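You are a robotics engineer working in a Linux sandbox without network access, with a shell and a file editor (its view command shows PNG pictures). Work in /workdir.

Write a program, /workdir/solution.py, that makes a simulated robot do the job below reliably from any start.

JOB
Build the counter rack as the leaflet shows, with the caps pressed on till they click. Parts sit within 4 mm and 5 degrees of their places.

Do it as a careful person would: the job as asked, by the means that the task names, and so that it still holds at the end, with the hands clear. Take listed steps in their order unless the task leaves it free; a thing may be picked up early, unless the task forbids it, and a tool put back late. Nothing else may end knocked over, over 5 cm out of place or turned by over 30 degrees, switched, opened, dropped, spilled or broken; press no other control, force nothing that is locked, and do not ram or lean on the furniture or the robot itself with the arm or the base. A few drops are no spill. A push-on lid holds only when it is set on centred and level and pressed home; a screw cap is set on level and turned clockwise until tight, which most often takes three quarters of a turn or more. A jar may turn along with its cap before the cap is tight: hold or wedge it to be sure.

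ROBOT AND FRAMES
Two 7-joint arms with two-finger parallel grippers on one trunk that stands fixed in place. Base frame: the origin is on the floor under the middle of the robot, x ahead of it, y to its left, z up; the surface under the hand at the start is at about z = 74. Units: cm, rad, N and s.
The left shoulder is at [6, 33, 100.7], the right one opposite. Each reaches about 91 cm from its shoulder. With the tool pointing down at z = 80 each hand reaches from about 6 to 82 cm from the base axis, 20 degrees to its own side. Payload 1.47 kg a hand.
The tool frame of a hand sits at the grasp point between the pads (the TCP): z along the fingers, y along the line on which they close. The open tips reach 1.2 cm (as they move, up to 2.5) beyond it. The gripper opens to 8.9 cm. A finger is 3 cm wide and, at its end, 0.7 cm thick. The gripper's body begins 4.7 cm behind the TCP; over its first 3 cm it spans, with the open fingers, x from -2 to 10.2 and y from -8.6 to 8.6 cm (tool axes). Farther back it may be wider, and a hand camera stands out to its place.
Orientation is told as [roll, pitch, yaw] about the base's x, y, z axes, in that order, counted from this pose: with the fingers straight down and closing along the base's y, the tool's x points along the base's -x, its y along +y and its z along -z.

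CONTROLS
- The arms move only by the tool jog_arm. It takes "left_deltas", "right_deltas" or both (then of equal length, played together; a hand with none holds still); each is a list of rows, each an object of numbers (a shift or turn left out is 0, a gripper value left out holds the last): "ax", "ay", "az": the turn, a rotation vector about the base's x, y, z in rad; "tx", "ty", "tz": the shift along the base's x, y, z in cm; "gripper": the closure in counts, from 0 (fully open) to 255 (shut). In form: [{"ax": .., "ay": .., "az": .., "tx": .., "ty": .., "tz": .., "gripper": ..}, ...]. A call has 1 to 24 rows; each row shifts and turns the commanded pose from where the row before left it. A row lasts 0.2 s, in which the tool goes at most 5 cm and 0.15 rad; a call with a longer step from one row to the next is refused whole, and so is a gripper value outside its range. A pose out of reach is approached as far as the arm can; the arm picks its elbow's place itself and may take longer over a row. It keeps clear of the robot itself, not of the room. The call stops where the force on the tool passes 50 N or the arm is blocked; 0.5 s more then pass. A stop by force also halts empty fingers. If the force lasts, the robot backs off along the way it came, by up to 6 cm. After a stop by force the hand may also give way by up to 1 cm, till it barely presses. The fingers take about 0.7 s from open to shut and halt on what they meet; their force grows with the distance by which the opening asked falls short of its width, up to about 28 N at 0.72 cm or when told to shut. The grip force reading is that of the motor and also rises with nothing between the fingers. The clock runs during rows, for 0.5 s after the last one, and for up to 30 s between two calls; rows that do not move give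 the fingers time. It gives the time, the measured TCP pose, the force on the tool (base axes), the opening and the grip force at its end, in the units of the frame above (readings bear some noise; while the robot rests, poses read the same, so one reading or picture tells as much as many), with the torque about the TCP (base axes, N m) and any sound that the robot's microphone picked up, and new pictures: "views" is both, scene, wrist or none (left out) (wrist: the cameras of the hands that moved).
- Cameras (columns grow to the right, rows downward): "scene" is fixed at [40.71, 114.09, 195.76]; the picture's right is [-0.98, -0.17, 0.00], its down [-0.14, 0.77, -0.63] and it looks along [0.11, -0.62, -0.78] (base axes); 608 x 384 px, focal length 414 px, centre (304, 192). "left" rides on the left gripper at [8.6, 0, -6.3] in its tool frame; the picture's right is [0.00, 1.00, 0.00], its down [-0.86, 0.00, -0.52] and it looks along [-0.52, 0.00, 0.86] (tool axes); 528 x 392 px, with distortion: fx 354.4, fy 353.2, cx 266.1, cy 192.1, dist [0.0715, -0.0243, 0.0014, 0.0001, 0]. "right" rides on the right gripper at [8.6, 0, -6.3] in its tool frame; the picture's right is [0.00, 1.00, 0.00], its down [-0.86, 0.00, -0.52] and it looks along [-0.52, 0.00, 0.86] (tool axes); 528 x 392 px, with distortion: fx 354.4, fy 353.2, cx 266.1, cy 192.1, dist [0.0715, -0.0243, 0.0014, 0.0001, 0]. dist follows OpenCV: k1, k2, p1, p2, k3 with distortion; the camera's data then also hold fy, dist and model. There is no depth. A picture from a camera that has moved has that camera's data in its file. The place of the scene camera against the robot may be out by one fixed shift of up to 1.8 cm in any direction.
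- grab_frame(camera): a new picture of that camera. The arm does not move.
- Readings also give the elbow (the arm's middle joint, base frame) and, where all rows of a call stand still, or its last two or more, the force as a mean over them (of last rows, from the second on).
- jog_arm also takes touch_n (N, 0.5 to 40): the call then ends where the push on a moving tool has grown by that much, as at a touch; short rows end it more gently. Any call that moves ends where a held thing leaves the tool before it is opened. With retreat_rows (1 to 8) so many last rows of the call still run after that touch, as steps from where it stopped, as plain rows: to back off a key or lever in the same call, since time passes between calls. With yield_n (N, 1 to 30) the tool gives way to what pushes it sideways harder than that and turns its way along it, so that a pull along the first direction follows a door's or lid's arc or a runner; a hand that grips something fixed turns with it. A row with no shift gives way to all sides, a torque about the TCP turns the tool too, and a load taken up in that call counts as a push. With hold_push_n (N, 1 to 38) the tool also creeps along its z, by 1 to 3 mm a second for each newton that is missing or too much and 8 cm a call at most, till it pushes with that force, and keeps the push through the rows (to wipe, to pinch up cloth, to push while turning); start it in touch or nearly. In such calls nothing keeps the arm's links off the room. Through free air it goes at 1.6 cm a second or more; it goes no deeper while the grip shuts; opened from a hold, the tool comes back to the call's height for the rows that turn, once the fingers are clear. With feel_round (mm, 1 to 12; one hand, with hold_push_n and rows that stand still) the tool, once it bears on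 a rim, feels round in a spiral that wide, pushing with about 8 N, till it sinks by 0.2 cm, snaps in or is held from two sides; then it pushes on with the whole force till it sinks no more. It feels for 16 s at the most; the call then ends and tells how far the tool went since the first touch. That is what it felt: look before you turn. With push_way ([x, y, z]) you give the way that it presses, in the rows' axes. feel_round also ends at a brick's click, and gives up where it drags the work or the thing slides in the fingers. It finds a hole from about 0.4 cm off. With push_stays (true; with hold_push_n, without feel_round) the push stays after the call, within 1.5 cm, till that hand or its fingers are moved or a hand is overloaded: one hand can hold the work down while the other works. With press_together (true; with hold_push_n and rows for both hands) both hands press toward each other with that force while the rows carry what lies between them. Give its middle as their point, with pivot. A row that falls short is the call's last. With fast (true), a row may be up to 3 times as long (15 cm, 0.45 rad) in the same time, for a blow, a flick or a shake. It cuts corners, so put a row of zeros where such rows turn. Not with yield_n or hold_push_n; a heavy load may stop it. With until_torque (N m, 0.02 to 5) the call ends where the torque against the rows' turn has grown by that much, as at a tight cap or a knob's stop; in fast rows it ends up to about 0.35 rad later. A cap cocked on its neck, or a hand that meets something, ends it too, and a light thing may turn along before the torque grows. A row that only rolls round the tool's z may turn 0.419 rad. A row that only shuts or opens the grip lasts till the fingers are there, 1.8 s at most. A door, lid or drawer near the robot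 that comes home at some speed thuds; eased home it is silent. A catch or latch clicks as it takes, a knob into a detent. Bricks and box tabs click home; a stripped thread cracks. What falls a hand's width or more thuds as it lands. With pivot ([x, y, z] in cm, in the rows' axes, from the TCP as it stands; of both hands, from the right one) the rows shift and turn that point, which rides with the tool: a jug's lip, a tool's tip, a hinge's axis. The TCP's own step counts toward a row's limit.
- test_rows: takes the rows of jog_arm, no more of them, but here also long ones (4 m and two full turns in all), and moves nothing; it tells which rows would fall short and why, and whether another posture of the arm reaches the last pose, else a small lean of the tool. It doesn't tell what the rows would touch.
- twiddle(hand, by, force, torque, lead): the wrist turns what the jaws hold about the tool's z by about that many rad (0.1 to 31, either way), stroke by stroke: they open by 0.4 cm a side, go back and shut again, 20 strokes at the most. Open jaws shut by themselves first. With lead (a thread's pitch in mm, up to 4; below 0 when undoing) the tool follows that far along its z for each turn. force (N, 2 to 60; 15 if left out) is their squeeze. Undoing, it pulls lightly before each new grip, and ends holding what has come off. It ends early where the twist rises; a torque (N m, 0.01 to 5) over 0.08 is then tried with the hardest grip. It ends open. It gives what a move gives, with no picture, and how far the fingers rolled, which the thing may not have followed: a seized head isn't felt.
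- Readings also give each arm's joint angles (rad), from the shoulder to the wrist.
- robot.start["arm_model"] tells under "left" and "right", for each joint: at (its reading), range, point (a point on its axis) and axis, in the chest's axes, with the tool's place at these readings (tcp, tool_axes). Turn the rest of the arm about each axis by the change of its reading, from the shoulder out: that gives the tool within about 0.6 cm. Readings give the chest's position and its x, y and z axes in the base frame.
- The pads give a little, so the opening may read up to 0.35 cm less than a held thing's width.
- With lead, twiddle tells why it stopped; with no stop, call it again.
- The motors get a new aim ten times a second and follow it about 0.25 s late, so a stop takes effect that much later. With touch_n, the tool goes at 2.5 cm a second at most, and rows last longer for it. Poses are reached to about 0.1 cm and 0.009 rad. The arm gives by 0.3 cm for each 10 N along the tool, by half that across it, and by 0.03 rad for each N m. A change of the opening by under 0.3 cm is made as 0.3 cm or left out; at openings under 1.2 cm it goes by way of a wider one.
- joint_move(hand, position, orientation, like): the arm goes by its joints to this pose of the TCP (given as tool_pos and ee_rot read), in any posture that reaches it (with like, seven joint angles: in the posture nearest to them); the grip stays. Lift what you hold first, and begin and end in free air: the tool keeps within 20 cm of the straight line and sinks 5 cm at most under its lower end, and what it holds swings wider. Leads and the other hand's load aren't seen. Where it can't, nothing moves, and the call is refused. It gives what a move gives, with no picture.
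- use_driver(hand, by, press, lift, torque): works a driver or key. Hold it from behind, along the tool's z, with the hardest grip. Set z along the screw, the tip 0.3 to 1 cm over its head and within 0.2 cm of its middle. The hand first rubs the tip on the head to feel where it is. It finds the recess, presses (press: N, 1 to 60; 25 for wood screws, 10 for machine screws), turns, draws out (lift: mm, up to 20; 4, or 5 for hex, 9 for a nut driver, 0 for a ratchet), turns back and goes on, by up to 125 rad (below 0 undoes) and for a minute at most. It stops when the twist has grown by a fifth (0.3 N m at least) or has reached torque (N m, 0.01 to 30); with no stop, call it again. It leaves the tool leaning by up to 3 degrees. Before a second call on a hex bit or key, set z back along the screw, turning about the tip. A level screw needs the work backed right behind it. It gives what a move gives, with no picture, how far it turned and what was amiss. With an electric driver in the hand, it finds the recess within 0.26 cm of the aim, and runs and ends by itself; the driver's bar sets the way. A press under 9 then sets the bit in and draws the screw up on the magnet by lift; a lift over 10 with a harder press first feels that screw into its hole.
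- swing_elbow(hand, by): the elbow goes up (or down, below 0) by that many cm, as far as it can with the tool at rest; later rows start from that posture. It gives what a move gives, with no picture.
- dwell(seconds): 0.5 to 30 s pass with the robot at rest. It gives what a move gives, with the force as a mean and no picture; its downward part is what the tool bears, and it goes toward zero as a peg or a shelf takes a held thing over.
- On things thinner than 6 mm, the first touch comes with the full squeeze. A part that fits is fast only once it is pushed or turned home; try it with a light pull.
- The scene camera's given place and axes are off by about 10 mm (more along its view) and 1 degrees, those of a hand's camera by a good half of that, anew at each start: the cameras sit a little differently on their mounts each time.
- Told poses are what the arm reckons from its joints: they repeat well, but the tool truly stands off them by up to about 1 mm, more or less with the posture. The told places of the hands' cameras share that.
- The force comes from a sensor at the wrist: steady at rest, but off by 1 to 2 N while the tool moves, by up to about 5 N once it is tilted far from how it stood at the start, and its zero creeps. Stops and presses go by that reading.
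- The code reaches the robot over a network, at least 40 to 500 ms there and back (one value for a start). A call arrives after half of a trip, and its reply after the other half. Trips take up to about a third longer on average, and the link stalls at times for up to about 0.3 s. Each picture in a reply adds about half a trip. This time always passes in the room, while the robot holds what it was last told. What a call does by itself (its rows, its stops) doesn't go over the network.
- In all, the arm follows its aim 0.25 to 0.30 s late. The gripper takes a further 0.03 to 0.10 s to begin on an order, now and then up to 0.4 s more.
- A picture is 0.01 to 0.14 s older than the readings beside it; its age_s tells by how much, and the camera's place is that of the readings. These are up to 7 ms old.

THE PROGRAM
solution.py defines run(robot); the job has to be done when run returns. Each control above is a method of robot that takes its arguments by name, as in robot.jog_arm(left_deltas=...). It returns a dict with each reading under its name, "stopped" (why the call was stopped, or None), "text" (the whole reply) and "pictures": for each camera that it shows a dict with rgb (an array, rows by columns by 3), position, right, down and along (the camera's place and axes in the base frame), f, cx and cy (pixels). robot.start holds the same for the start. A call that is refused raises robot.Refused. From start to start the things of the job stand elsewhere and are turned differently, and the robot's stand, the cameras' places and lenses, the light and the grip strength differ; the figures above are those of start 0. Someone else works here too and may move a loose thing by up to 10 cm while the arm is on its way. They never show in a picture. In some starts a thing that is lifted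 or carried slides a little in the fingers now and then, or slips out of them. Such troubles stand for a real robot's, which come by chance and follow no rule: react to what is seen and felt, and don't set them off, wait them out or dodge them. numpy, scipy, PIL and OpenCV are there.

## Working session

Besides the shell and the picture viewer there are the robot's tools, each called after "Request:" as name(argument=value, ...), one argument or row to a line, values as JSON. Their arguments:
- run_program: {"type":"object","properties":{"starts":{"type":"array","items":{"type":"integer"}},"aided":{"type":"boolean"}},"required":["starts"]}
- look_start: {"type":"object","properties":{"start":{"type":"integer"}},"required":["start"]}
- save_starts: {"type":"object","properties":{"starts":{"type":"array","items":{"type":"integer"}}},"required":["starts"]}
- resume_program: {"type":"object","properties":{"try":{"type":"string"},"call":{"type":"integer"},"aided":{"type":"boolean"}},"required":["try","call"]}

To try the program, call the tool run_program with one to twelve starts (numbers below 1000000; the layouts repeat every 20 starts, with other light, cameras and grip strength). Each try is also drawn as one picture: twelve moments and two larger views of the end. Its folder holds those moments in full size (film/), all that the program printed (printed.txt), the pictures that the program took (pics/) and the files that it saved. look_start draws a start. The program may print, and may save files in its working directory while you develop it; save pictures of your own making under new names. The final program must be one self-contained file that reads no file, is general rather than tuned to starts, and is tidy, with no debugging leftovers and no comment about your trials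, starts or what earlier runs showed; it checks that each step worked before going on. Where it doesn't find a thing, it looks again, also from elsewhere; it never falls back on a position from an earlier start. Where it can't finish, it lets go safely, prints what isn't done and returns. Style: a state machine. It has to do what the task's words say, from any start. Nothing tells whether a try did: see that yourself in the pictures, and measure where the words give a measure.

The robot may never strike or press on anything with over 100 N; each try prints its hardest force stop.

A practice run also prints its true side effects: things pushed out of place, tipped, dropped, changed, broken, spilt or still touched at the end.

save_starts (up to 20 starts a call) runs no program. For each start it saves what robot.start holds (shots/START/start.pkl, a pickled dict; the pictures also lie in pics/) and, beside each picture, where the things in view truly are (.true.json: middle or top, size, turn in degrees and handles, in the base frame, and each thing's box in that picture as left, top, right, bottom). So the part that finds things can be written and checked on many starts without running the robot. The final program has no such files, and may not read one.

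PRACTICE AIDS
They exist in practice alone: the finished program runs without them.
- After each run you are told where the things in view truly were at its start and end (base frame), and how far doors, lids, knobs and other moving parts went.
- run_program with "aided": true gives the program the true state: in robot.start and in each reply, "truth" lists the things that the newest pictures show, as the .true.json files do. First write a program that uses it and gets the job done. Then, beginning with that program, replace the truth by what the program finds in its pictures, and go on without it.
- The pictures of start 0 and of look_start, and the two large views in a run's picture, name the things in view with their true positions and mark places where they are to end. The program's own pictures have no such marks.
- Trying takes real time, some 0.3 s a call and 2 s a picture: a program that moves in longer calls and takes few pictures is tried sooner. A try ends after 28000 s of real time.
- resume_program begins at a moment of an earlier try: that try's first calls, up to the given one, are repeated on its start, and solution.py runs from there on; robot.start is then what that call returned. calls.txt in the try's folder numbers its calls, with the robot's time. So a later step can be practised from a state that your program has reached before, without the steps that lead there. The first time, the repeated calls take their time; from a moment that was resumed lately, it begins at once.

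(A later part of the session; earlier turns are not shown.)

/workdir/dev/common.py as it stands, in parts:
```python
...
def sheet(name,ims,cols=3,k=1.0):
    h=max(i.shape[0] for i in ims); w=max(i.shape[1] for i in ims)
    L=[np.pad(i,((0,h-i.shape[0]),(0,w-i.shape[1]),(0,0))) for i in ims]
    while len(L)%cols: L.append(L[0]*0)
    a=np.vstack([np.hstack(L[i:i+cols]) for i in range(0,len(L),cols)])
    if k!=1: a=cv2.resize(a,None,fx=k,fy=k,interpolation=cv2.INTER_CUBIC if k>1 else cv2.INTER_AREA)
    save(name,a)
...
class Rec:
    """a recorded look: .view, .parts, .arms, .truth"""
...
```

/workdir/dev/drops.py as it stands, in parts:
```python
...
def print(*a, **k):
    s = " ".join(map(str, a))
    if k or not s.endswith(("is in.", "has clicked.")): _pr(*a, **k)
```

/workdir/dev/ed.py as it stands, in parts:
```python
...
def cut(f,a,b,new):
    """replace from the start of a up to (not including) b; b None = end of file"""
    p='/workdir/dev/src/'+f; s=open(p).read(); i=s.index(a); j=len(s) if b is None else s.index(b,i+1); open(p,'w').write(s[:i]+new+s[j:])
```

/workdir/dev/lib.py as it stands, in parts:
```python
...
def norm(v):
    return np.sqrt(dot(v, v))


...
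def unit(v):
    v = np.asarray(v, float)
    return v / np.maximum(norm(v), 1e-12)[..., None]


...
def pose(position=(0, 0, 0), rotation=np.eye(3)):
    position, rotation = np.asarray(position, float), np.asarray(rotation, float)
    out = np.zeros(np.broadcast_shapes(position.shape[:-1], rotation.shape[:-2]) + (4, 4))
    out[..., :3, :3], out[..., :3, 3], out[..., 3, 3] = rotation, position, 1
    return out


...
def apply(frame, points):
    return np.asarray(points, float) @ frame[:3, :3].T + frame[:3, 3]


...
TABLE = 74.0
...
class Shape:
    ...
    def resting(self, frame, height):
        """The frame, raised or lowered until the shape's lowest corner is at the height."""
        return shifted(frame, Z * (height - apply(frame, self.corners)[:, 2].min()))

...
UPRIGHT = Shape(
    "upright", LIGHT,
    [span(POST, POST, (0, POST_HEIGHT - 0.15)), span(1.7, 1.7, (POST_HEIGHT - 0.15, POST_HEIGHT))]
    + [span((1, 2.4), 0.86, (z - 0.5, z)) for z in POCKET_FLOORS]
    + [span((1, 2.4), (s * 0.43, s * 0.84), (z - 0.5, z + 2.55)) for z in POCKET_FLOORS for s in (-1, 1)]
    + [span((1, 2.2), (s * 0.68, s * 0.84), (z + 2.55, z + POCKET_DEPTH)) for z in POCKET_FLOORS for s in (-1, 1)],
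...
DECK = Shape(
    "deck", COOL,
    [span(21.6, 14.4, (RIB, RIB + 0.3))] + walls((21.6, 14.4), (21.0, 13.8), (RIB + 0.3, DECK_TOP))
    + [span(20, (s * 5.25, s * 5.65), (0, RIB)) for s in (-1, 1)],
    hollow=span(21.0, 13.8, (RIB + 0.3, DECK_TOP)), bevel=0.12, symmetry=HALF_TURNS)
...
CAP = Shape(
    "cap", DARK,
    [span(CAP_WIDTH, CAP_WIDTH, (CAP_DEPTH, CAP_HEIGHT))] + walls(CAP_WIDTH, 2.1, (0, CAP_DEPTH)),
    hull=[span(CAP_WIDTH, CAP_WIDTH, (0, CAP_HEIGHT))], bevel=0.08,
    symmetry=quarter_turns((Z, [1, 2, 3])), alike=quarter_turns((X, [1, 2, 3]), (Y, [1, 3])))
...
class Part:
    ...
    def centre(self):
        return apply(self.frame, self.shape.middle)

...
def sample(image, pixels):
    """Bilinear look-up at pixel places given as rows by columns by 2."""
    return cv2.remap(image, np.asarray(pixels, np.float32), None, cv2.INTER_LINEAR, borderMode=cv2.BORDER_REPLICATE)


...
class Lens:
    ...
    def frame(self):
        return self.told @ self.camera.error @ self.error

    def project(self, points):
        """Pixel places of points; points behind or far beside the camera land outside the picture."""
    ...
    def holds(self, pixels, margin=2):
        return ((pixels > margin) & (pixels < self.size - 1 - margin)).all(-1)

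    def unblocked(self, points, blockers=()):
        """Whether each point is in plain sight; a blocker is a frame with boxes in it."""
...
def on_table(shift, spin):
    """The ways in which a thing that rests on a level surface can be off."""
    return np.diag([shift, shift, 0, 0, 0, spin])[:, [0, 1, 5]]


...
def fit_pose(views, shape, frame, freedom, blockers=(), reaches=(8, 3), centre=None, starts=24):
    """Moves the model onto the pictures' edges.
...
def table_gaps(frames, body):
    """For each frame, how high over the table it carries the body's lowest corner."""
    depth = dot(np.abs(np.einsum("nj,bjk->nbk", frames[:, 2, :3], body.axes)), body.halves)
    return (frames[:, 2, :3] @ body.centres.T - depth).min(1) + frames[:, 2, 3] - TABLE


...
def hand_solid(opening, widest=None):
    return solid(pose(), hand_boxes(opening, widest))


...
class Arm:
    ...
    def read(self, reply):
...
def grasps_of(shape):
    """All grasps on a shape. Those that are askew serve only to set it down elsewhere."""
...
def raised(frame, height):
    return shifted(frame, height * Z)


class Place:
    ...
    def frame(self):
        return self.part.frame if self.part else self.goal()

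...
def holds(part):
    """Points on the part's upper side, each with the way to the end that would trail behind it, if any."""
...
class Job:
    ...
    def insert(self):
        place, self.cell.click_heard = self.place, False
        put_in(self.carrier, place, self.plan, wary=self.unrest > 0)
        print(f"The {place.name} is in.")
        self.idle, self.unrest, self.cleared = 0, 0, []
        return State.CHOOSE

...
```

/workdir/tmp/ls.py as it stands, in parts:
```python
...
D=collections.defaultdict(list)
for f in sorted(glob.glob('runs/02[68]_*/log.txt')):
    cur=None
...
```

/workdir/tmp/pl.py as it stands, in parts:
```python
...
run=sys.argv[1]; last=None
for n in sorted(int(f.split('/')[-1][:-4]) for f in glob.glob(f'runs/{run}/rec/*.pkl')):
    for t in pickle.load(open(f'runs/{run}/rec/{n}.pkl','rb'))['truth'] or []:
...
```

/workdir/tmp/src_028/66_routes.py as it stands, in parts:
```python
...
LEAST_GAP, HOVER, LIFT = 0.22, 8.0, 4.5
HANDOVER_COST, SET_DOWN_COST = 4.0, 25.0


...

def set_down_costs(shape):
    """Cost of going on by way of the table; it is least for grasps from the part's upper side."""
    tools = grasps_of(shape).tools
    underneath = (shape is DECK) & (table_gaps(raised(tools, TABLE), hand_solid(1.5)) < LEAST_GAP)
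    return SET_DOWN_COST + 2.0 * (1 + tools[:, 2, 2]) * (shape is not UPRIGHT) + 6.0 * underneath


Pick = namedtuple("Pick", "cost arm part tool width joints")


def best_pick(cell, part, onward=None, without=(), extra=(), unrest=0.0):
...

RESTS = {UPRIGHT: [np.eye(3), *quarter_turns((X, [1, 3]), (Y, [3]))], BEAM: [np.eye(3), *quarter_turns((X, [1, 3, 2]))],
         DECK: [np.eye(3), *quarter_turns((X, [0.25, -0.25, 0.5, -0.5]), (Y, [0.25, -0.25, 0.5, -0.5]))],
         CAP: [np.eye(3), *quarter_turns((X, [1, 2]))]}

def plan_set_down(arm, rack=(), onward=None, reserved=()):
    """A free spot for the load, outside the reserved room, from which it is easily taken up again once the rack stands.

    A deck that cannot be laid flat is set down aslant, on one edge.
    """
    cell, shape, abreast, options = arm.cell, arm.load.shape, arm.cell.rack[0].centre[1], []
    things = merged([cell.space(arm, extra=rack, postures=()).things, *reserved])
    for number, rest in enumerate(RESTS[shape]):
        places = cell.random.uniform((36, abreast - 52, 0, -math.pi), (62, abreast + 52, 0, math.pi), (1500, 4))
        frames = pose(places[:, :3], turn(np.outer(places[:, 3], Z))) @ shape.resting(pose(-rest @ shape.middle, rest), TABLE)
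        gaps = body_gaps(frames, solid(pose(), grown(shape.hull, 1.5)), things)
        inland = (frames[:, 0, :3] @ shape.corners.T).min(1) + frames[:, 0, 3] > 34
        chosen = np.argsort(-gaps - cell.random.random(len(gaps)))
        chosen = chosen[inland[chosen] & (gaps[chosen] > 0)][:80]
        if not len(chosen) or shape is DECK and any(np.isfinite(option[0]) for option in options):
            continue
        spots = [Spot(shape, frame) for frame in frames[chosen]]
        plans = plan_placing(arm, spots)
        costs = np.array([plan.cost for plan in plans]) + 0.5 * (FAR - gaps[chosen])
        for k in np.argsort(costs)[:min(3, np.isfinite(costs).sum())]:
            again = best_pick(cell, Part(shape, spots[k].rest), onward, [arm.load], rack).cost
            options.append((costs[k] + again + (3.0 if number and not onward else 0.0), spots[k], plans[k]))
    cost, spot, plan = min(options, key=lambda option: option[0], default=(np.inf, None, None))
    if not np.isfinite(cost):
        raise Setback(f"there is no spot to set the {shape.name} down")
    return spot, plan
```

```bash
cd /workdir && python3 - <<'E'
import sys; sys.path.insert(0,'dev')
from ed import *
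cut('66_routes.py','def set_down_costs','Pick = ','''def set_down_costs(shape):
    """Cost of going on by way of the table. It is least for grasps from the part's upper side, and most
    for those that can neither lay a deck the right way up nor a cap on its side.
    """
    tools = grasps_of(shape).tools
    underneath = {DECK: table_gaps(raised(tools, TABLE), hand_solid(1.5)) < LEAST_GAP, CAP: tools[:, 2, 2] > 0.9}.get(shape, False)
    return SET_DOWN_COST + 2.0 * (1 + tools[:, 2, 2]) * (shape is not UPRIGHT) + 6.0 * underneath


''')
E
python3 dev/build.py dev/log.py dev/cap_time.py; export OMP_NUM_THREADS=1 OPENBLAS_NUM_THREADS=1; python3 tmp/capflip.py 0 12;  python3 tmp/v2.py 0.9x2 028_start119:1227,1254
```

```text
0 l up -1 az 0.87 c 30 | drop 0.0 | l up -1 az 0.87 c 30 | drop 0.0 | l up -1 az 0.87 c 30 | drop 0.0 | l up -1 az 0.87 c 30 | drop 0.0 | l up -1 az 0.87 c 30 | drop 0.0 5s
1 r up -1 az 0.87 c 30 | drop 0.0 | r up 0 az -0.50 c 4 | IN 3 1s
2 r up 0 az -0.50 c 4 | IN 3 0s
3 l up -1 az 0.87 c 30 | drop 0.0 | l up 0 az -0.50 c 3 | IN 3 1s
4 l up -1 az 0.87 c 30 | drop 0.0 | l up -1 az 0.87 c 30 | drop 0.0 | l up -1 az 0.87 c 30 | drop 0.0 | l up -1 az 0.87 c 30 | drop 0.0 | l up -1 az 0.87 c 30 | drop 0.0 4s
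5 r up 0 az 0.00 c 4 | IN 3 0s
6 l up -1 az 0.87 c 30 | drop 0.0 | l up 0 az -0.50 c 3 | IN 3 1s
7 l up -1 az 0.87 c 30 | drop 0.0 | l up -1 az 0.87 c 30 | drop 0.0 | l up -1 az 0.87 c 30 | drop 0.0 | l up -1 az 0.87 c 30 | drop 0.0 | l up -1 az 0.87 c 30 | drop 0.0 4s
8 r up 0 az -0.50 c 4 | IN 3 0s
9 l up -1 az 0.87 c 31 | drop 0.0 | l up -1 az 0.87 c 30 | drop 0.0 | l up -1 az 0.87 c 30 | drop 0.0 | l up -1 az 0.87 c 30 | drop 0.0 | l up -1 az 0.87 c 30 | drop 0.0 4s
10 l up -1 az 0.87 c 31 | drop 0.0 | l up 0 az -0.50 c 4 | IN 3 1s
11 r up 0 az 0.00 c 4 | IN 3 0s
```

View /workdir/tmp/a.png

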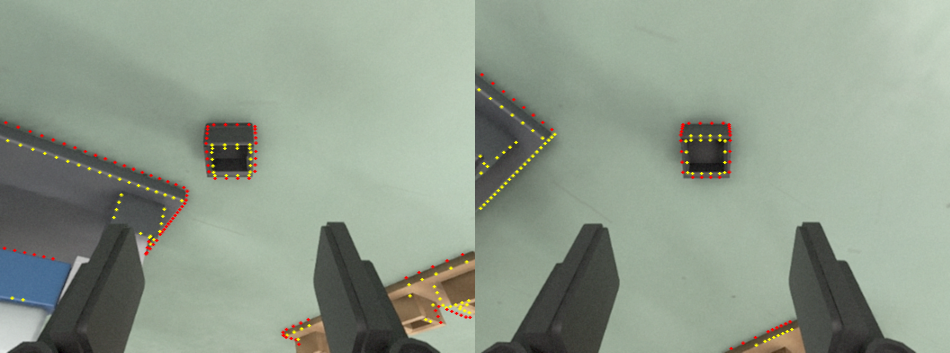

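```bash
cd /workdir && python3 - <<'E'
import sys; sys.path.insert(0,'dev')
from ed import *
cut('66_routes.py','def set_down_costs','Pick = ','''@cache
def set_down_costs(shape):
    """Cost of going on by way of the table. It is least for grasps from the part's upper side, and most
    for those that can neither lay a deck the right way up nor a cap on its side.
    """
    grasps, rests = grasps_of(shape), {DECK: RESTS[DECK][:1], CAP: RESTS[CAP][:2]}.get(shape, ())
    gaps = [table_gaps(shape.resting(pose(rotation=rest) @ symmetry, TABLE) @ grasps.tools, hand_solid(3.0 if shape is CAP else 1.5))
            for rest in rests for symmetry in shape.symmetry]
    underneath = np.max(gaps, 0) < LEAST_GAP if gaps else False
    return SET_DOWN_COST + 2.0 * (1 + grasps.tools[:, 2, 2]) * (shape is not UPRIGHT) + 6.0 * underneath


''')
s=open('dev/src/66_routes.py').read(); i=s.index('RESTS = {'); j=s.index('def plan_set_down'); blk=s[i:j].rstrip()+'\n'
s=s[:i]+s[j:]
s=s.replace("HANDOVER_COST, SET_DOWN_COST = 4.0, 25.0\n","HANDOVER_COST, SET_DOWN_COST = 4.0, 25.0\n"+blk)
open('dev/src/66_routes.py','w').write(s)
E
python3 dev/build.py dev/log.py dev/cap_time.py; export OMP_NUM_THREADS=1 OPENBLAS_NUM_THREADS=1; python3 tmp/capflip.py 0 20; sed -n 1,14p dev/src/66_routes.py; cat dev/src/35_hand.py
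```

```text
0 l up -1 az 0.87 c 31 | drop 0.0 | r up 0 az -0.50 c 4 | IN 3 1s
1 r up -1 az 0.87 c 30 | drop 0.0 | r up 0 az -0.50 c 4 | IN 3 1s
2 r up 0 az -0.50 c 4 | IN 3 0s
3 l up -1 az 0.87 c 30 | drop 0.0 | l up 0 az -0.50 c 3 | IN 3 1s
4 l up -1 az 0.87 c 31 | drop 0.0 | l up 0 az -0.50 c 4 | IN 3 1s
5 r up 0 az 0.00 c 4 | IN 3 0s
6 l up -1 az 0.87 c 30 | drop 0.0 | l up 0 az -0.50 c 3 | IN 3 1s
7 r up -1 az 0.87 c 31 | drop 0.0 | r up 0 az -0.50 c 3 | IN 2 1s
8 r up 0 az -0.50 c 4 | IN 3 0s
9 r up -1 az 0.87 c 31 | drop 0.0 | r up 0 az -0.50 c 4 | IN 3 1s
10 l up -1 az 0.87 c 31 | drop 0.0 | l up 0 az -0.50 c 4 | IN 3 1s
11 r up 0 az 0.00 c 4 | IN 3 0s
12 l up -1 az 0.87 c 31 | drop 0.0 | l up 0 az -0.50 c 3 | IN 3 1s
13 l up -1 az 0.87 c 30 | drop 0.0 | l up 0 az -0.50 c 3 | IN 3 1s
14 r up 0 az 0.00 c 5 | IN 3 0s
15 r up -1 az 0.87 c 31 | drop 0.0 | r up 0 az -0.71 c 4 | IN 2 1s
16 r up -1 az 0.87 c 31 | drop 0.0 | r up 0 az -0.71 c 4 | IN 2 1s
17 r up 0 az -0.26 c 5 | IN 3 0s
18 l up -1 az 0.87 c 30 | drop 0.0 | l up 0 az -0.50 c 3 | IN 3 2s
19 r up -1 az 0.87 c 30 | drop 0.0 | r up 0 az 0.26 c 4 | IN 4 1s
# --------------------------------------------------------------------------------------
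# Choosing arms and grasps
# --------------------------------------------------------------------------------------

LEAST_GAP, HOVER, LIFT = 0.22, 8.0, 4.5
HANDOVER_COST, SET_DOWN_COST = 4.0, 25.0
RESTS = {UPRIGHT: [np.eye(3), *quarter_turns((X, [1, 3]), (Y, [3]))], BEAM: [np.eye(3), *quarter_turns((X, [1, 3, 2]))],
         DECK: [np.eye(3), *quarter_turns((X, [0.25, -0.25, 0.5, -0.5]), (Y, [0.25, -0.25, 0.5, -0.5]))],
         CAP: [np.eye(3), *quarter_turns((X, [1, 2]))]}


def sweep(paths, anchor):
    """The poses along the paths, at most 3 cm apart, beginning with the anchor."""
    yield paths[:, anchor]
# --------------------------------------------------------------------------------------
# The hand, as boxes in the tool frame
# --------------------------------------------------------------------------------------

FULL_OPENING = 8.89
CAMERA = pose((8.6, 0, -6.3), np.stack([Y, cross(unit((-0.5175, 0, 0.8557)), Y), unit((-0.5175, 0, 0.8557))], 1))
PALM = np.array([span((-2.4, 2.8), 10.5, (-8.0, -4.6)), span((-3.8, 3.8), 10.5, (-18.0, -8.0)),
                 span((-5.9, -3.3), 3.6, (-13.2, -8.3)), span((7.3, 11.2), 2.8, (-10.9, -6.2)),
                 span((3.6, 7.6), 1.2, (-13.5, -9.3))])


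def tip_reach(opening):
    """How far the finger tips stand beyond the grasp point."""
    return math.sqrt(5.5 ** 2 - (opening / 2 - 0.9) ** 2) - 3.0


def finger_boxes(opening, widest=None):
    """Tips, fingers and knuckles, over the whole travel between two openings."""
    widest = opening if widest is None else widest
    inner, outer = opening / 2, widest / 2
    far, near = tip_reach(opening), tip_reach(widest)
    elbow = 0.65 * widest / FULL_OPENING
    pieces = [(2.0, 0.72, (near - 0.8, far)), (2.9, 1.05, (near - 1.5, far - 0.5)),
              (3.2, 1.45, (near - 4.2, far - 1.3)), (2.9, 2.7, (near - 5.6, far - 3.9)),
              (2.0, 5.2 - 1.3 * elbow, (near - 7.6 - 4.6 * elbow, far - 5.3))]
    return np.array([span(width, (s * inner, s * (outer + thick)), z) for width, thick, z in pieces for s in (-1, 1)])
```

```bash
cd /workdir && n=$(grep -a "cap slipped" runs/028_start115/log.txt | head -1 | sed 's/^\[\([0-9]*\).*/\1/'); dev/sl 028_start115 $((n-3)) 2000 170 "move |faint|jog . G" | head -90
```

```text
678 jog L [0 0 4.5] -> [48.45 -4.78 81.41] F [-.1 -.2 -.1] op 2.69 
678 put left cap of the near right upright [59.29 -13.53 95.4] cost 2.4 drop .0 z [.01 -.5 -.86]
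680 !! INSERT the cap slipped out of the fingers sup .83 n 16
680 SURVEY cpu 148
714 stock [687, 714] c[49.2 20.9 75.4][-1. 0 0]
714 pick left cap [49.19 20.86 75.35] cost 4.5 at [-2.24 0 2.29] z [.87 0 -.5] y [0 -1. 0] 2.7
718 cap flipped [49.33 20.9 75.35] [718] [-1. 0 0]
718 loose cap [1.69 .96 0] [0 0 179.3] sup .86 n 26 
718 !! PICK the cap has been shifted sup .86 n 26
718 SURVEY cpu 154
775 stock [735, 775] c[49.2 20.9 75.4][-1. 0 0]
775 pick right cap [49.18 20.87 75.35] cost 4.2 at [-2.11 0 1.56] z [.97 0 -.26] y [0 1. 0] 2.7
782 loose cap [-.06 -.03 0] [0 0 -1.5] sup .61 n 30 
783 jog R [.61 .46 -3.09 0 0 -.03] -> [47.38 19.85 82.07] F [.8 .1 .1] op 6.36 
784 jog R [1.08 .61 -4.64] -> [48.48 20.54 77.47] F [.6 -.2 .2] op 6.36 
786 jog R [0 0 4.5] -> [48.49 20.47 81.98] F [.7 -.2 .2] op 2.72 
786 put right cap of the near right upright [59.45 -13.48 95.4] cost 2.8 drop .0 z [.01 .97 -.26]
795 load [792, 794] 795 [-.01 -.04 -.14] [0 0 0] sup .65 n 41
795 work [-.1 .07 -.13] [0 .2 .2] 
796 jog R [.07 .03 .12 0 -.01 .01] -> [59.48 -15.57 103.08] F [.5 .1 .3] op 2.72 
797 jog R [0 0 -3.9] -> [59.55 -15.56 99.14] F [.4 .1 .4] op 2.72 
802 load [798, 801] 802 [.04 .06 -.02] [0 0 0] sup .64 n 43
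802 work [-.01 .08 .03] [-.1 0 .1] 
803 jog R [0 -.1 0 .01 0 0] -> [59.52 -15.67 99.17] F [.5 .1 .3] op 2.72 
804 jog R [0 0 -2.4] -> [59.56 -15.65 98.5] F [.4 0 1.] op 2.72 STOP stopped in row 5 (right hand 
805 jog R push12 -> [59.61 -15.69 98.5] F [0 .3 8.6] op 2.72 the right tool went since the first touch: [-.01, -.07, -.01]
805 settle False height 1.36 -> 1.37 to end [-.12 .03 -1.37] [-.1 .3 .7]
806 jog R [-.09 .03 .74 0 .01 .01] -> [59.41 -15.77 98.76] F [.4 0 .3] op 2.72 
810 load [807, 809] 810 [.04 -.04 -.01] [0 0 -.1] sup .59 n 36
810 work [-.03 -.04 -.01] [-.1 0 -.1] 
811 jog R [.13 .22 .49 0 -.01 0] -> [59.59 -15.55 99.33] F [.4 .2 .3] op 2.72 
812 jog R [0 0 -2.4] -> [59.57 -15.57 98.52] F [.3 -.1 .8] op 2.72 STOP stopped in row 6 (right hand 
813 jog R push12 -> [59.64 -15.63 98.5] F [-.6 -.2 9.] op 2.72 the right tool went since the first touch: [.0, -.06, -.01]
813 settle False height 1.37 -> 1.36 to end [-.14 .07 -1.36] [-.3 .1 .9]
814 jog R [-.1 .08 .75 0 0 .02] -> [59.51 -15.63 98.81] F [.4 0 .4] op 2.72 
818 load [815, 817] 818 [.11 .03 .03] [.1 0 -.1] sup .64 n 28
818 work [.04 .09 -.01] [.1 -.1 0] 
819 jog R [-.15 .04 .41 0 0 -.03] -> [59.31 -15.56 99.17] F [.2 .1 .3] op 2.72 
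820 jog R [0 0 -2.4] -> [59.35 -15.57 98.51] F [.2 0 .9] op 2.72 STOP stopped in row 5 (right hand 
821 jog R push12 -> [59.39 -15.67 98.51] F [-.5 .2 8.5] op 2.72 the right tool went since the first touch: [-.03, -.08, .0]
821 settle False height 1.40 -> 1.41 to end [-.06 .07 -1.41] [-.4 .6 .2]
822 jog R [-.03 .08 .71 -.01 .01 0] -> [59.3 -15.61 98.76] F [.2 .1 .3] op 2.72 
826 load [823, 825] 826 [-.04 -.06 -.06] [0 0 0] sup .67 n 43
826 work [-.12 -.05 -.06] [-.2 -.1 .1] 
827 jog R [.28 .04 .5 .01 0 0] -> [59.52 -15.57 99.27] F [.2 .2 .3] op 2.72 
827 !! INSERT the cap of the near right upright does not go in sup .67 n 43
828 jog R [-.05 .01 3.87 0 -.01 0] -> [59.5 -15.55 103.13] F [.4 .4 .2] op 2.72 
828 SURVEY cpu 166
847 stock [836, 847]
847 put right cap of the near right upright [59.59 -13.56 95.4] cost 3.5 drop .0 z [-.01 .97 .25]
862 load [858, 861] 862 [-.12 -.03 .03] [.1 0 0] sup .68 n 41
862 work [-.14 0 -.04] [0 .2 0] 
863 jog R [.07 .13 .01 -.01 0 0] -> [59.54 -15.59 101.45] F [.4 .2 .6] op 2.72 
864 jog R [0 0 -3.9] -> [59.55 -15.54 97.54] F [.3 .3 .5] op 2.72 
868 load [865, 867] 868 [.04 -.02 .02] [-.1 0 0] sup .66 n 46
868 work [.01 0 -.01] [-.1 .1 -.1] 
869 jog R [.02 -.01 .01 0 0 .01] -> [59.55 -15.56 97.54] F [.3 .5 .6] op 2.72 
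870 jog R [0 0 -2.4] -> [59.6 -15.57 95.56] F [.3 .4 1.6] op 2.72 STOP stopped in row 8 (right hand 
870 settle True height .10 -> .10 to end [.01 .01 -.1] [0 -.2 -.2]
872 jog R [.11 -6.79 -1.7] -> [59.69 -22.36 93.82] F [.5 .6 .2] op 3.84 
874 seated [873, 874] [.01 .07 .13] [.3 -.1 .8] misfit .17 
874 PRESS cpu 171
874 press right cap of the near right upright [59.53 -13.48 96.3] cost 1.1 z [0 0 -1.] lean 0
879 rack [59.43 -13.42 96.35] 
880 jog R [-.1 .06 -4.95] -> [59.38 -13.43 100.85] F [.3 -.1 .5] op .0 
881 jog R [0 0 -2.] -> [59.38 -13.44 99.8] F [.3 0 1.1] op .0 STOP stopped in row 2 (right hand 
882 jog R push24 -> [59.54 -13.23 99.65] F [-2.2 -.9 24.6] op .0 heard: snap
883 jog R [-.11 -.2 1.22 -.01 .02 0] -> [59.38 -13.55 99.66] F [.4 1.1 5.9] op .0 
884 jog R [.15 .07 6.16 0 -.01 0] -> [59.41 -13.52 105.4] F [.4 .2 .3] op .0 
884 INSPECT cpu 172
893 LEAVE cpu 173
```

```bash
cd /workdir && grep -a "!!\|stock\|pick \|loose\|flipped\|faint cap" runs/028_start113/log.txt | sed -e 's/  */ /g' | cut -c1-200 | tail -24; echo;  grep -a -B7 -A1 "!!" runs/028_start112/log.txt | sed -e 's/  */ /g' | cut -c1-200 | head -12;  grep -a -B6 -A3 "!! INSERT" runs/028_start113/log.txt | sed -e 's/  */ /g' | cut -c1-200 | head -12
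```

```text
[567 1032s] loose deck [-0.17 0.23 0. ] [ 0. -0. 0.2] sup 0.49 n 49 
[622 1119s] pick left cap [42.38 1.08 74.9 ] cost 3.5 at [ 0. -1.09 2.89] z [ 0. 0.5 -0.87] y [-1. -0. -0.] 2.7
[626 1126s] loose cap [-0.03 -0.02 0. ] [-0. -0. 0.1] sup 0.79 n 26 
[653 1170s] pick right cap [39.53 11.69 74.9 ] cost 4.9 at [ 0. -1.09 2.89] z [ 0. 0.5 -0.87] y [1. 0. 0.] 2.7
[657 1178s] loose cap [0.01 0.08 0. ] [-0. -0. 0.9] sup 0.70 n 16 
[689 1235s] pick right cap [48.62 10.49 74.9 ] cost 3.2 at [-0.56 0. 3.11] z [ 0.26 -0. -0.97] y [-0. -1. -0.] 2.7
[693 1242s] loose cap [0.04 0.09 0. ] [-0. -0. 0.4] sup 0.59 n 26 
[730 1303s] pick right cap [ 62.45 -30.65 74.9 ] cost 3.5 at [ 0. -0.56 3.11] z [ 0. 0.26 -0.97] y [-1. -0. -0.] 2.7
[733 1306s] cap flipped [ 62.44 -30.56 74.9 ] [733] [-0. 0. -1.]
[733 1306s] loose cap [-0.01 0.09 1.8 ] [178.9 19.4 -0. ] sup 0.75 n 26 
[733 1306s] !! PICK the cap has been shifted sup 0.75 n 26
[771 1363s] stock [739, 771] c[ 62.4 -30.6 74.9]
[771 1363s] pick right cap [ 62.42 -30.6 74.9 ] cost 3.8 at [ 0. -0.56 3.11] z [ 0. 0.26 -0.97] y [-1. -0. -0.] 2.7
[776 1373s] cap flipped [ 62.41 -30.54 74.9 ] [776] [-0. 0. -1.]
[776 1373s] loose cap [-0.01 0.06 1.8 ] [178.9 20.1 -0. ] sup 0.71 n 26 
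[776 1373s] !! PICK the cap has been shifted sup 0.71 n 26
[821 1439s] stock [782, 821] c[ 62.4 -30.6 74.9]
[821 1439s] pick right cap [ 62.4 -30.61 74.9 ] cost 3.1 at [ 0. -0.56 3.11] z [ 0. 0.26 -0.97] y [-1. -0. -0.] 2.7
[826 1448s] cap flipped [ 62.43 -30.56 74.9 ] [826] [-0. 0. -1.]
[826 1448s] loose cap [0.03 0.05 1.8 ] [178.9 20.3 0. ] sup 0.73 n 26 
[826 1448s] !! PICK the cap has been shifted sup 0.73 n 26
[858 1495s] stock [833, 858] c[ 62.4 -30.6 74.9]
[858 1495s] pick right cap [ 62.42 -30.61 74.9 ] cost 3.6 at [ 0. -1.09 2.89] z [ 0. 0.5 -0.87] y [-1. -0. -0.] 2.7
[861 1501s] loose cap [-0.01 -0. 0. ] [-0. 0. -0.3] sup 0.72 n 28 

[165 301s] PICK cpu 53
[165 301s] pick right beam [ 70.94 -24.45 75.1 ] cost 13.4 at [-6. 0. 1.75] z [-0. 0. -1.] y [-0. -1. -0.] 1.4
[166 305s] move R -> [ 64.96 -24.65 84.88] F [-0.2 0.2 0.6] op 1.47 
[167 307s] jog R G112 -> [ 64.94 -24.66 84.86] F [ 0. -0.1 0.8] op 4.99 
[168 307s] loose beam [-0.13 0.2 0. ] [-0. 0. -0.] sup 0.75 n 72 
[169 309s] jog R [-0.13 0.2 -3.2 -0. 0. -0. ] -> [ 64.77 -24.45 81.7 ] F [-0.1 0.1 0.7] op 4.99 
[170 312s] jog R [ 0. 0. -4.8 -0. 0. -0. ] -> [ 64.86 -24.4 78.48] F [-0.4 0. 1.6] op 4.99 STOP stopped in row 5 (right hand 
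[170 312s] !! PICK the right hand touched something on its way to the beam sup 0.75 n 72
[170 312s] RECOVER cpu 53
--
[186 341s] move L -> [ 67.67 1.77 107.29] F [-1. -0.6 -2.2] op 5.63 
[187 343s] move L -> [ 67.95 0.37 117.91] F [-1. -0.4 -2.2] op 5.63 
[516 942s] load [511, 515] 516 [-0.02 0.33 -0.01] [0. 0. 0.1] sup 0.64 n 108
[516 942s] work [0.02 0.37 0.05] [ 0.1 -0. 0.1] 
[517 944s] jog R [-0.01 -0.3 -0.01 -0. 0. -0.01] -> [55.15 -5.67 97. ] F [ 0.7 0.3 -0.5] op 1.4 
[518 946s] jog R [ 2.6 0. 0. 0. 0. -0. ] -> [57.77 -5.67 97.01] F [ 0.5 0.1 -0.3] op 1.4 
[519 947s] jog R [ 0. -0.82 0. -0. 0. -0. ] -> [57.75 -6.41 97.03] F [ 0.7 0.6 -0.5] op 1.4 
[520 948s] jog R [ 1.83 0.11 0. 0. -0. -0.11] -> [59.24 -6.28 96.96] F [-1.8 0.4 -1.2] op 1.4 STOP stopped in row 3 (right hand 
[520 948s] !! INSERT the upper near beam touched something on its way in sup 0.64 n 108
[520 948s] RECOVER cpu 154
[521 950s] jog R [-1.49 -0.14 0.1 -0. -0.01 0.09] -> [57.79 -6.47 97.14] F [ 0.9 0.6 -0.5] op 1.4 
[522 951s] jog R [-0. 0.82 0. -0. -0. -0. ] -> [57.77 -5.67 97.15] F [ 0.8 -0.1 -0.7] op 1.4 
```

```bash
cd /workdir && cat > tmp/rw.py <<'E'
import sys; sys.path.insert(0,'/workdir/dev')
from common import *
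import lib as L
ims=[]
for a in sys.argv[1:]:
    run,n=a.split(':'); r=Rec(run,int(n)); v=r.view
    cap=min((p for p in r.parts if p.shape is L.CAP and not p.done),key=lambda p:L.norm(p.centre-v.frame[:3,3]))
    u,w=v.project(cap.centre[None])[0].astype(int)
    im=np.pad(v.rgb,((50,50),(50,50),(0,0)))[w:w+100,u:u+100]
    ims.append(cv2.resize((255*(im/255)**.5).astype(np.uint8),None,fx=3,fy=3,interpolation=cv2.INTER_CUBIC))
sheet('a',ims,4)
E
python3 tmp/rw.py 028_start113:733 028_start113:776 028_start113:861 028_start113:693 028_start119:1227 028_start119:1254 028_start115:718 028_start115:782
```

```text
(no output)
```

View /workdir/tmp/a.png

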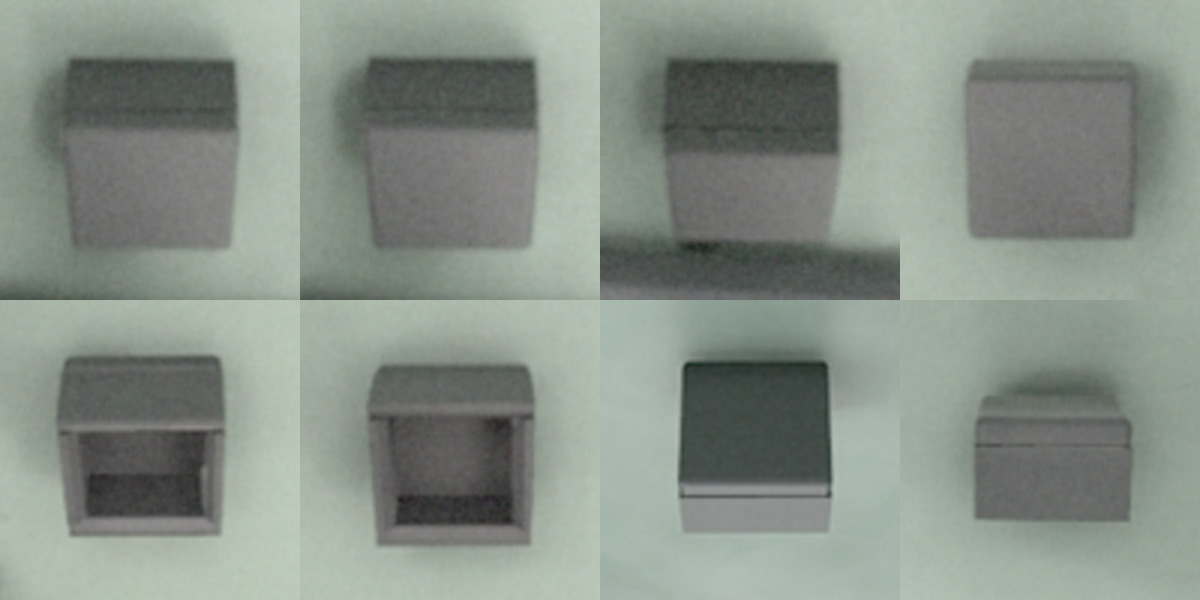

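```bash
cd /workdir && cat > tmp/rw2.py <<'E'
import sys,glob,re; sys.path.insert(0,'/workdir/dev')
from common import *
import lib as L
grid=np.array(list(L.itertools.product(np.linspace(-0.95,0.95,7),repeat=2)))
B=np.column_stack([np.ones(49),grid])
def stat(v,frame,blockers=()):
    facing=L.unit(v.frame[:3,3]-L.apply(frame,L.CAP.middle))@frame[:3,2]
    P=L.apply(frame,np.column_stack([grid,np.full(49,1.8*(facing>0))])); px=v.project(P)
    if not(abs(facing)>.4 and v.holds(px).all() and v.unblocked(P,blockers).all()): return None
    t=L.sample(cv2.blur(v.rgb,(3,3)),px[None]).sum(-1)[0]
    d,b=np.percentile(t,(10,90)); r=t-B@np.linalg.lstsq(B,t,rcond=None)[0]
    return b/(d+1), np.subtract(*np.percentile(r,(90,10)))/t.mean(), L.norm(P[0]-v.frame[:3,3]), facing
res={0:[],1:[]}
for f in sorted(glob.glob('runs/02[68]_*/log.txt')):
    run=f.split('/')[1]
    for l in open(f,errors='ignore'):
        m=re.match(r'\[(\d+) \d+s\]\s+loose cap',l)
        if not m: continue
        n=int(m.group(1)); r=Rec(run,n); v=r.view
        cap=min((p for p in r.parts if p.shape is L.CAP and not p.done),key=lambda p:L.norm(p.centre-L.apply(r.arms[r.h]['tool'],8*L.Z)))
        fit=L.fit_pose([v],L.CAP,cap.frame,L.on_table(.5,.06),[],(16,6,2))
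        s=stat(v,fit.frame,[p.blocker for p in r.parts if p is not cap])
        hollow=run=='028_start119' and n>1223
        if s: res[int(hollow)].append((*s,run,n))
for k in res:
    a=np.array([x[:2] for x in res[k]]); print(k,len(a)); print(np.percentile(a,[0,5,50,95,100],axis=0).T.round(2))
print(sorted(res[0],key=lambda x:-x[1])[:6])
# far views
far={0:[],1:[]}
for run,a,b in (('028_start119',1032,1070),('028_start113',739,771),('028_start114',509,520),('028_start123',676,687),('028_start115',687,714),('028_start118',1,30),('028_start120',1,30)):
    ns=sorted(int(x.split('/')[-1][:-4]) for x in glob.glob(f'runs/{run}/rec/*.pkl')); later=Rec(run,[n for n in ns if n>b][0])
    for n in ns:
        if a<=n<=b:
            v=Rec(run,n).view
            for p in later.parts:
                if p.shape is L.CAP and not p.done and abs(p.frame[2,2])>.9:
                    fit=L.fit_pose([v],L.CAP,p.frame,L.on_table(.2,.02),[],(3,2))
                    s=stat(v,p.frame,[q.blocker for q in later.parts if q is not p])
                    if s: far[int(p.frame[2,2]<0)].append(s)
for k in far:
    a=np.array(far[k]); print('far',k,len(a)); print(np.percentile(a[:,:3],[0,5,25,50,75,95,100],axis=0).T.round(2))
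E
export OMP_NUM_THREADS=1 OPENBLAS_NUM_THREADS=1; python3 tmp/rw2.py
```

```text
0 113
[[1.02 1.04 1.09 1.29 9.25]
 [0.01 0.02 0.04 0.08 1.39]]
1 34
[[1.86 1.89 2.33 3.62 5.78]
 [0.59 0.6  0.72 1.1  1.67]]
[(np.float64(9.254390428119033), np.float64(1.3937443779123553), np.float64(18.61651888298097), np.float64(0.6796734126171184), '026_start102', 959), (np.float64(1.366525708375933), np.float64(0.14777040928745597), np.float64(18.554889357784607), np.float64(0.8384160015086242), '028_start115', 718), (np.float64(1.244528095036109), np.float64(0.1282617415238545), np.float64(17.88078075527751), np.float64(0.9992580950058075), '026_start103', 780), (np.float64(1.1941808341806548), np.float64(0.11642804709561831), np.float64(17.249392167822506), np.float64(0.9811048888974802), '028_start118', 779), (np.float64(1.4712138130455412), np.float64(0.08757268831959665), np.float64(16.4008545165226), np.float64(0.7411494012505669), '028_start113', 826), (np.float64(1.200537164624272), np.float64(0.08369181824963136), np.float64(17.953455363062403), np.float64(0.8820123380113811), '026_start108', 581)]
far 0 83
[[1.010e+00 1.030e+00 1.050e+00 1.190e+00 1.590e+00 2.420e+00 3.190e+00]
 [2.000e-02 2.000e-02 4.000e-02 1.600e-01 3.200e-01 5.200e-01 6.600e-01]
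 [3.683e+01 5.064e+01 5.577e+01 5.957e+01 6.412e+01 7.459e+01 9.819e+01]]
far 1 10
[[ 1.18  1.36  1.97  2.62  2.99  5.87  6.93]
 [ 0.16  0.2   0.38  0.61  0.75  0.84  0.89]
 [38.93 39.62 44.19 57.33 59.65 60.74 61.22]]
```

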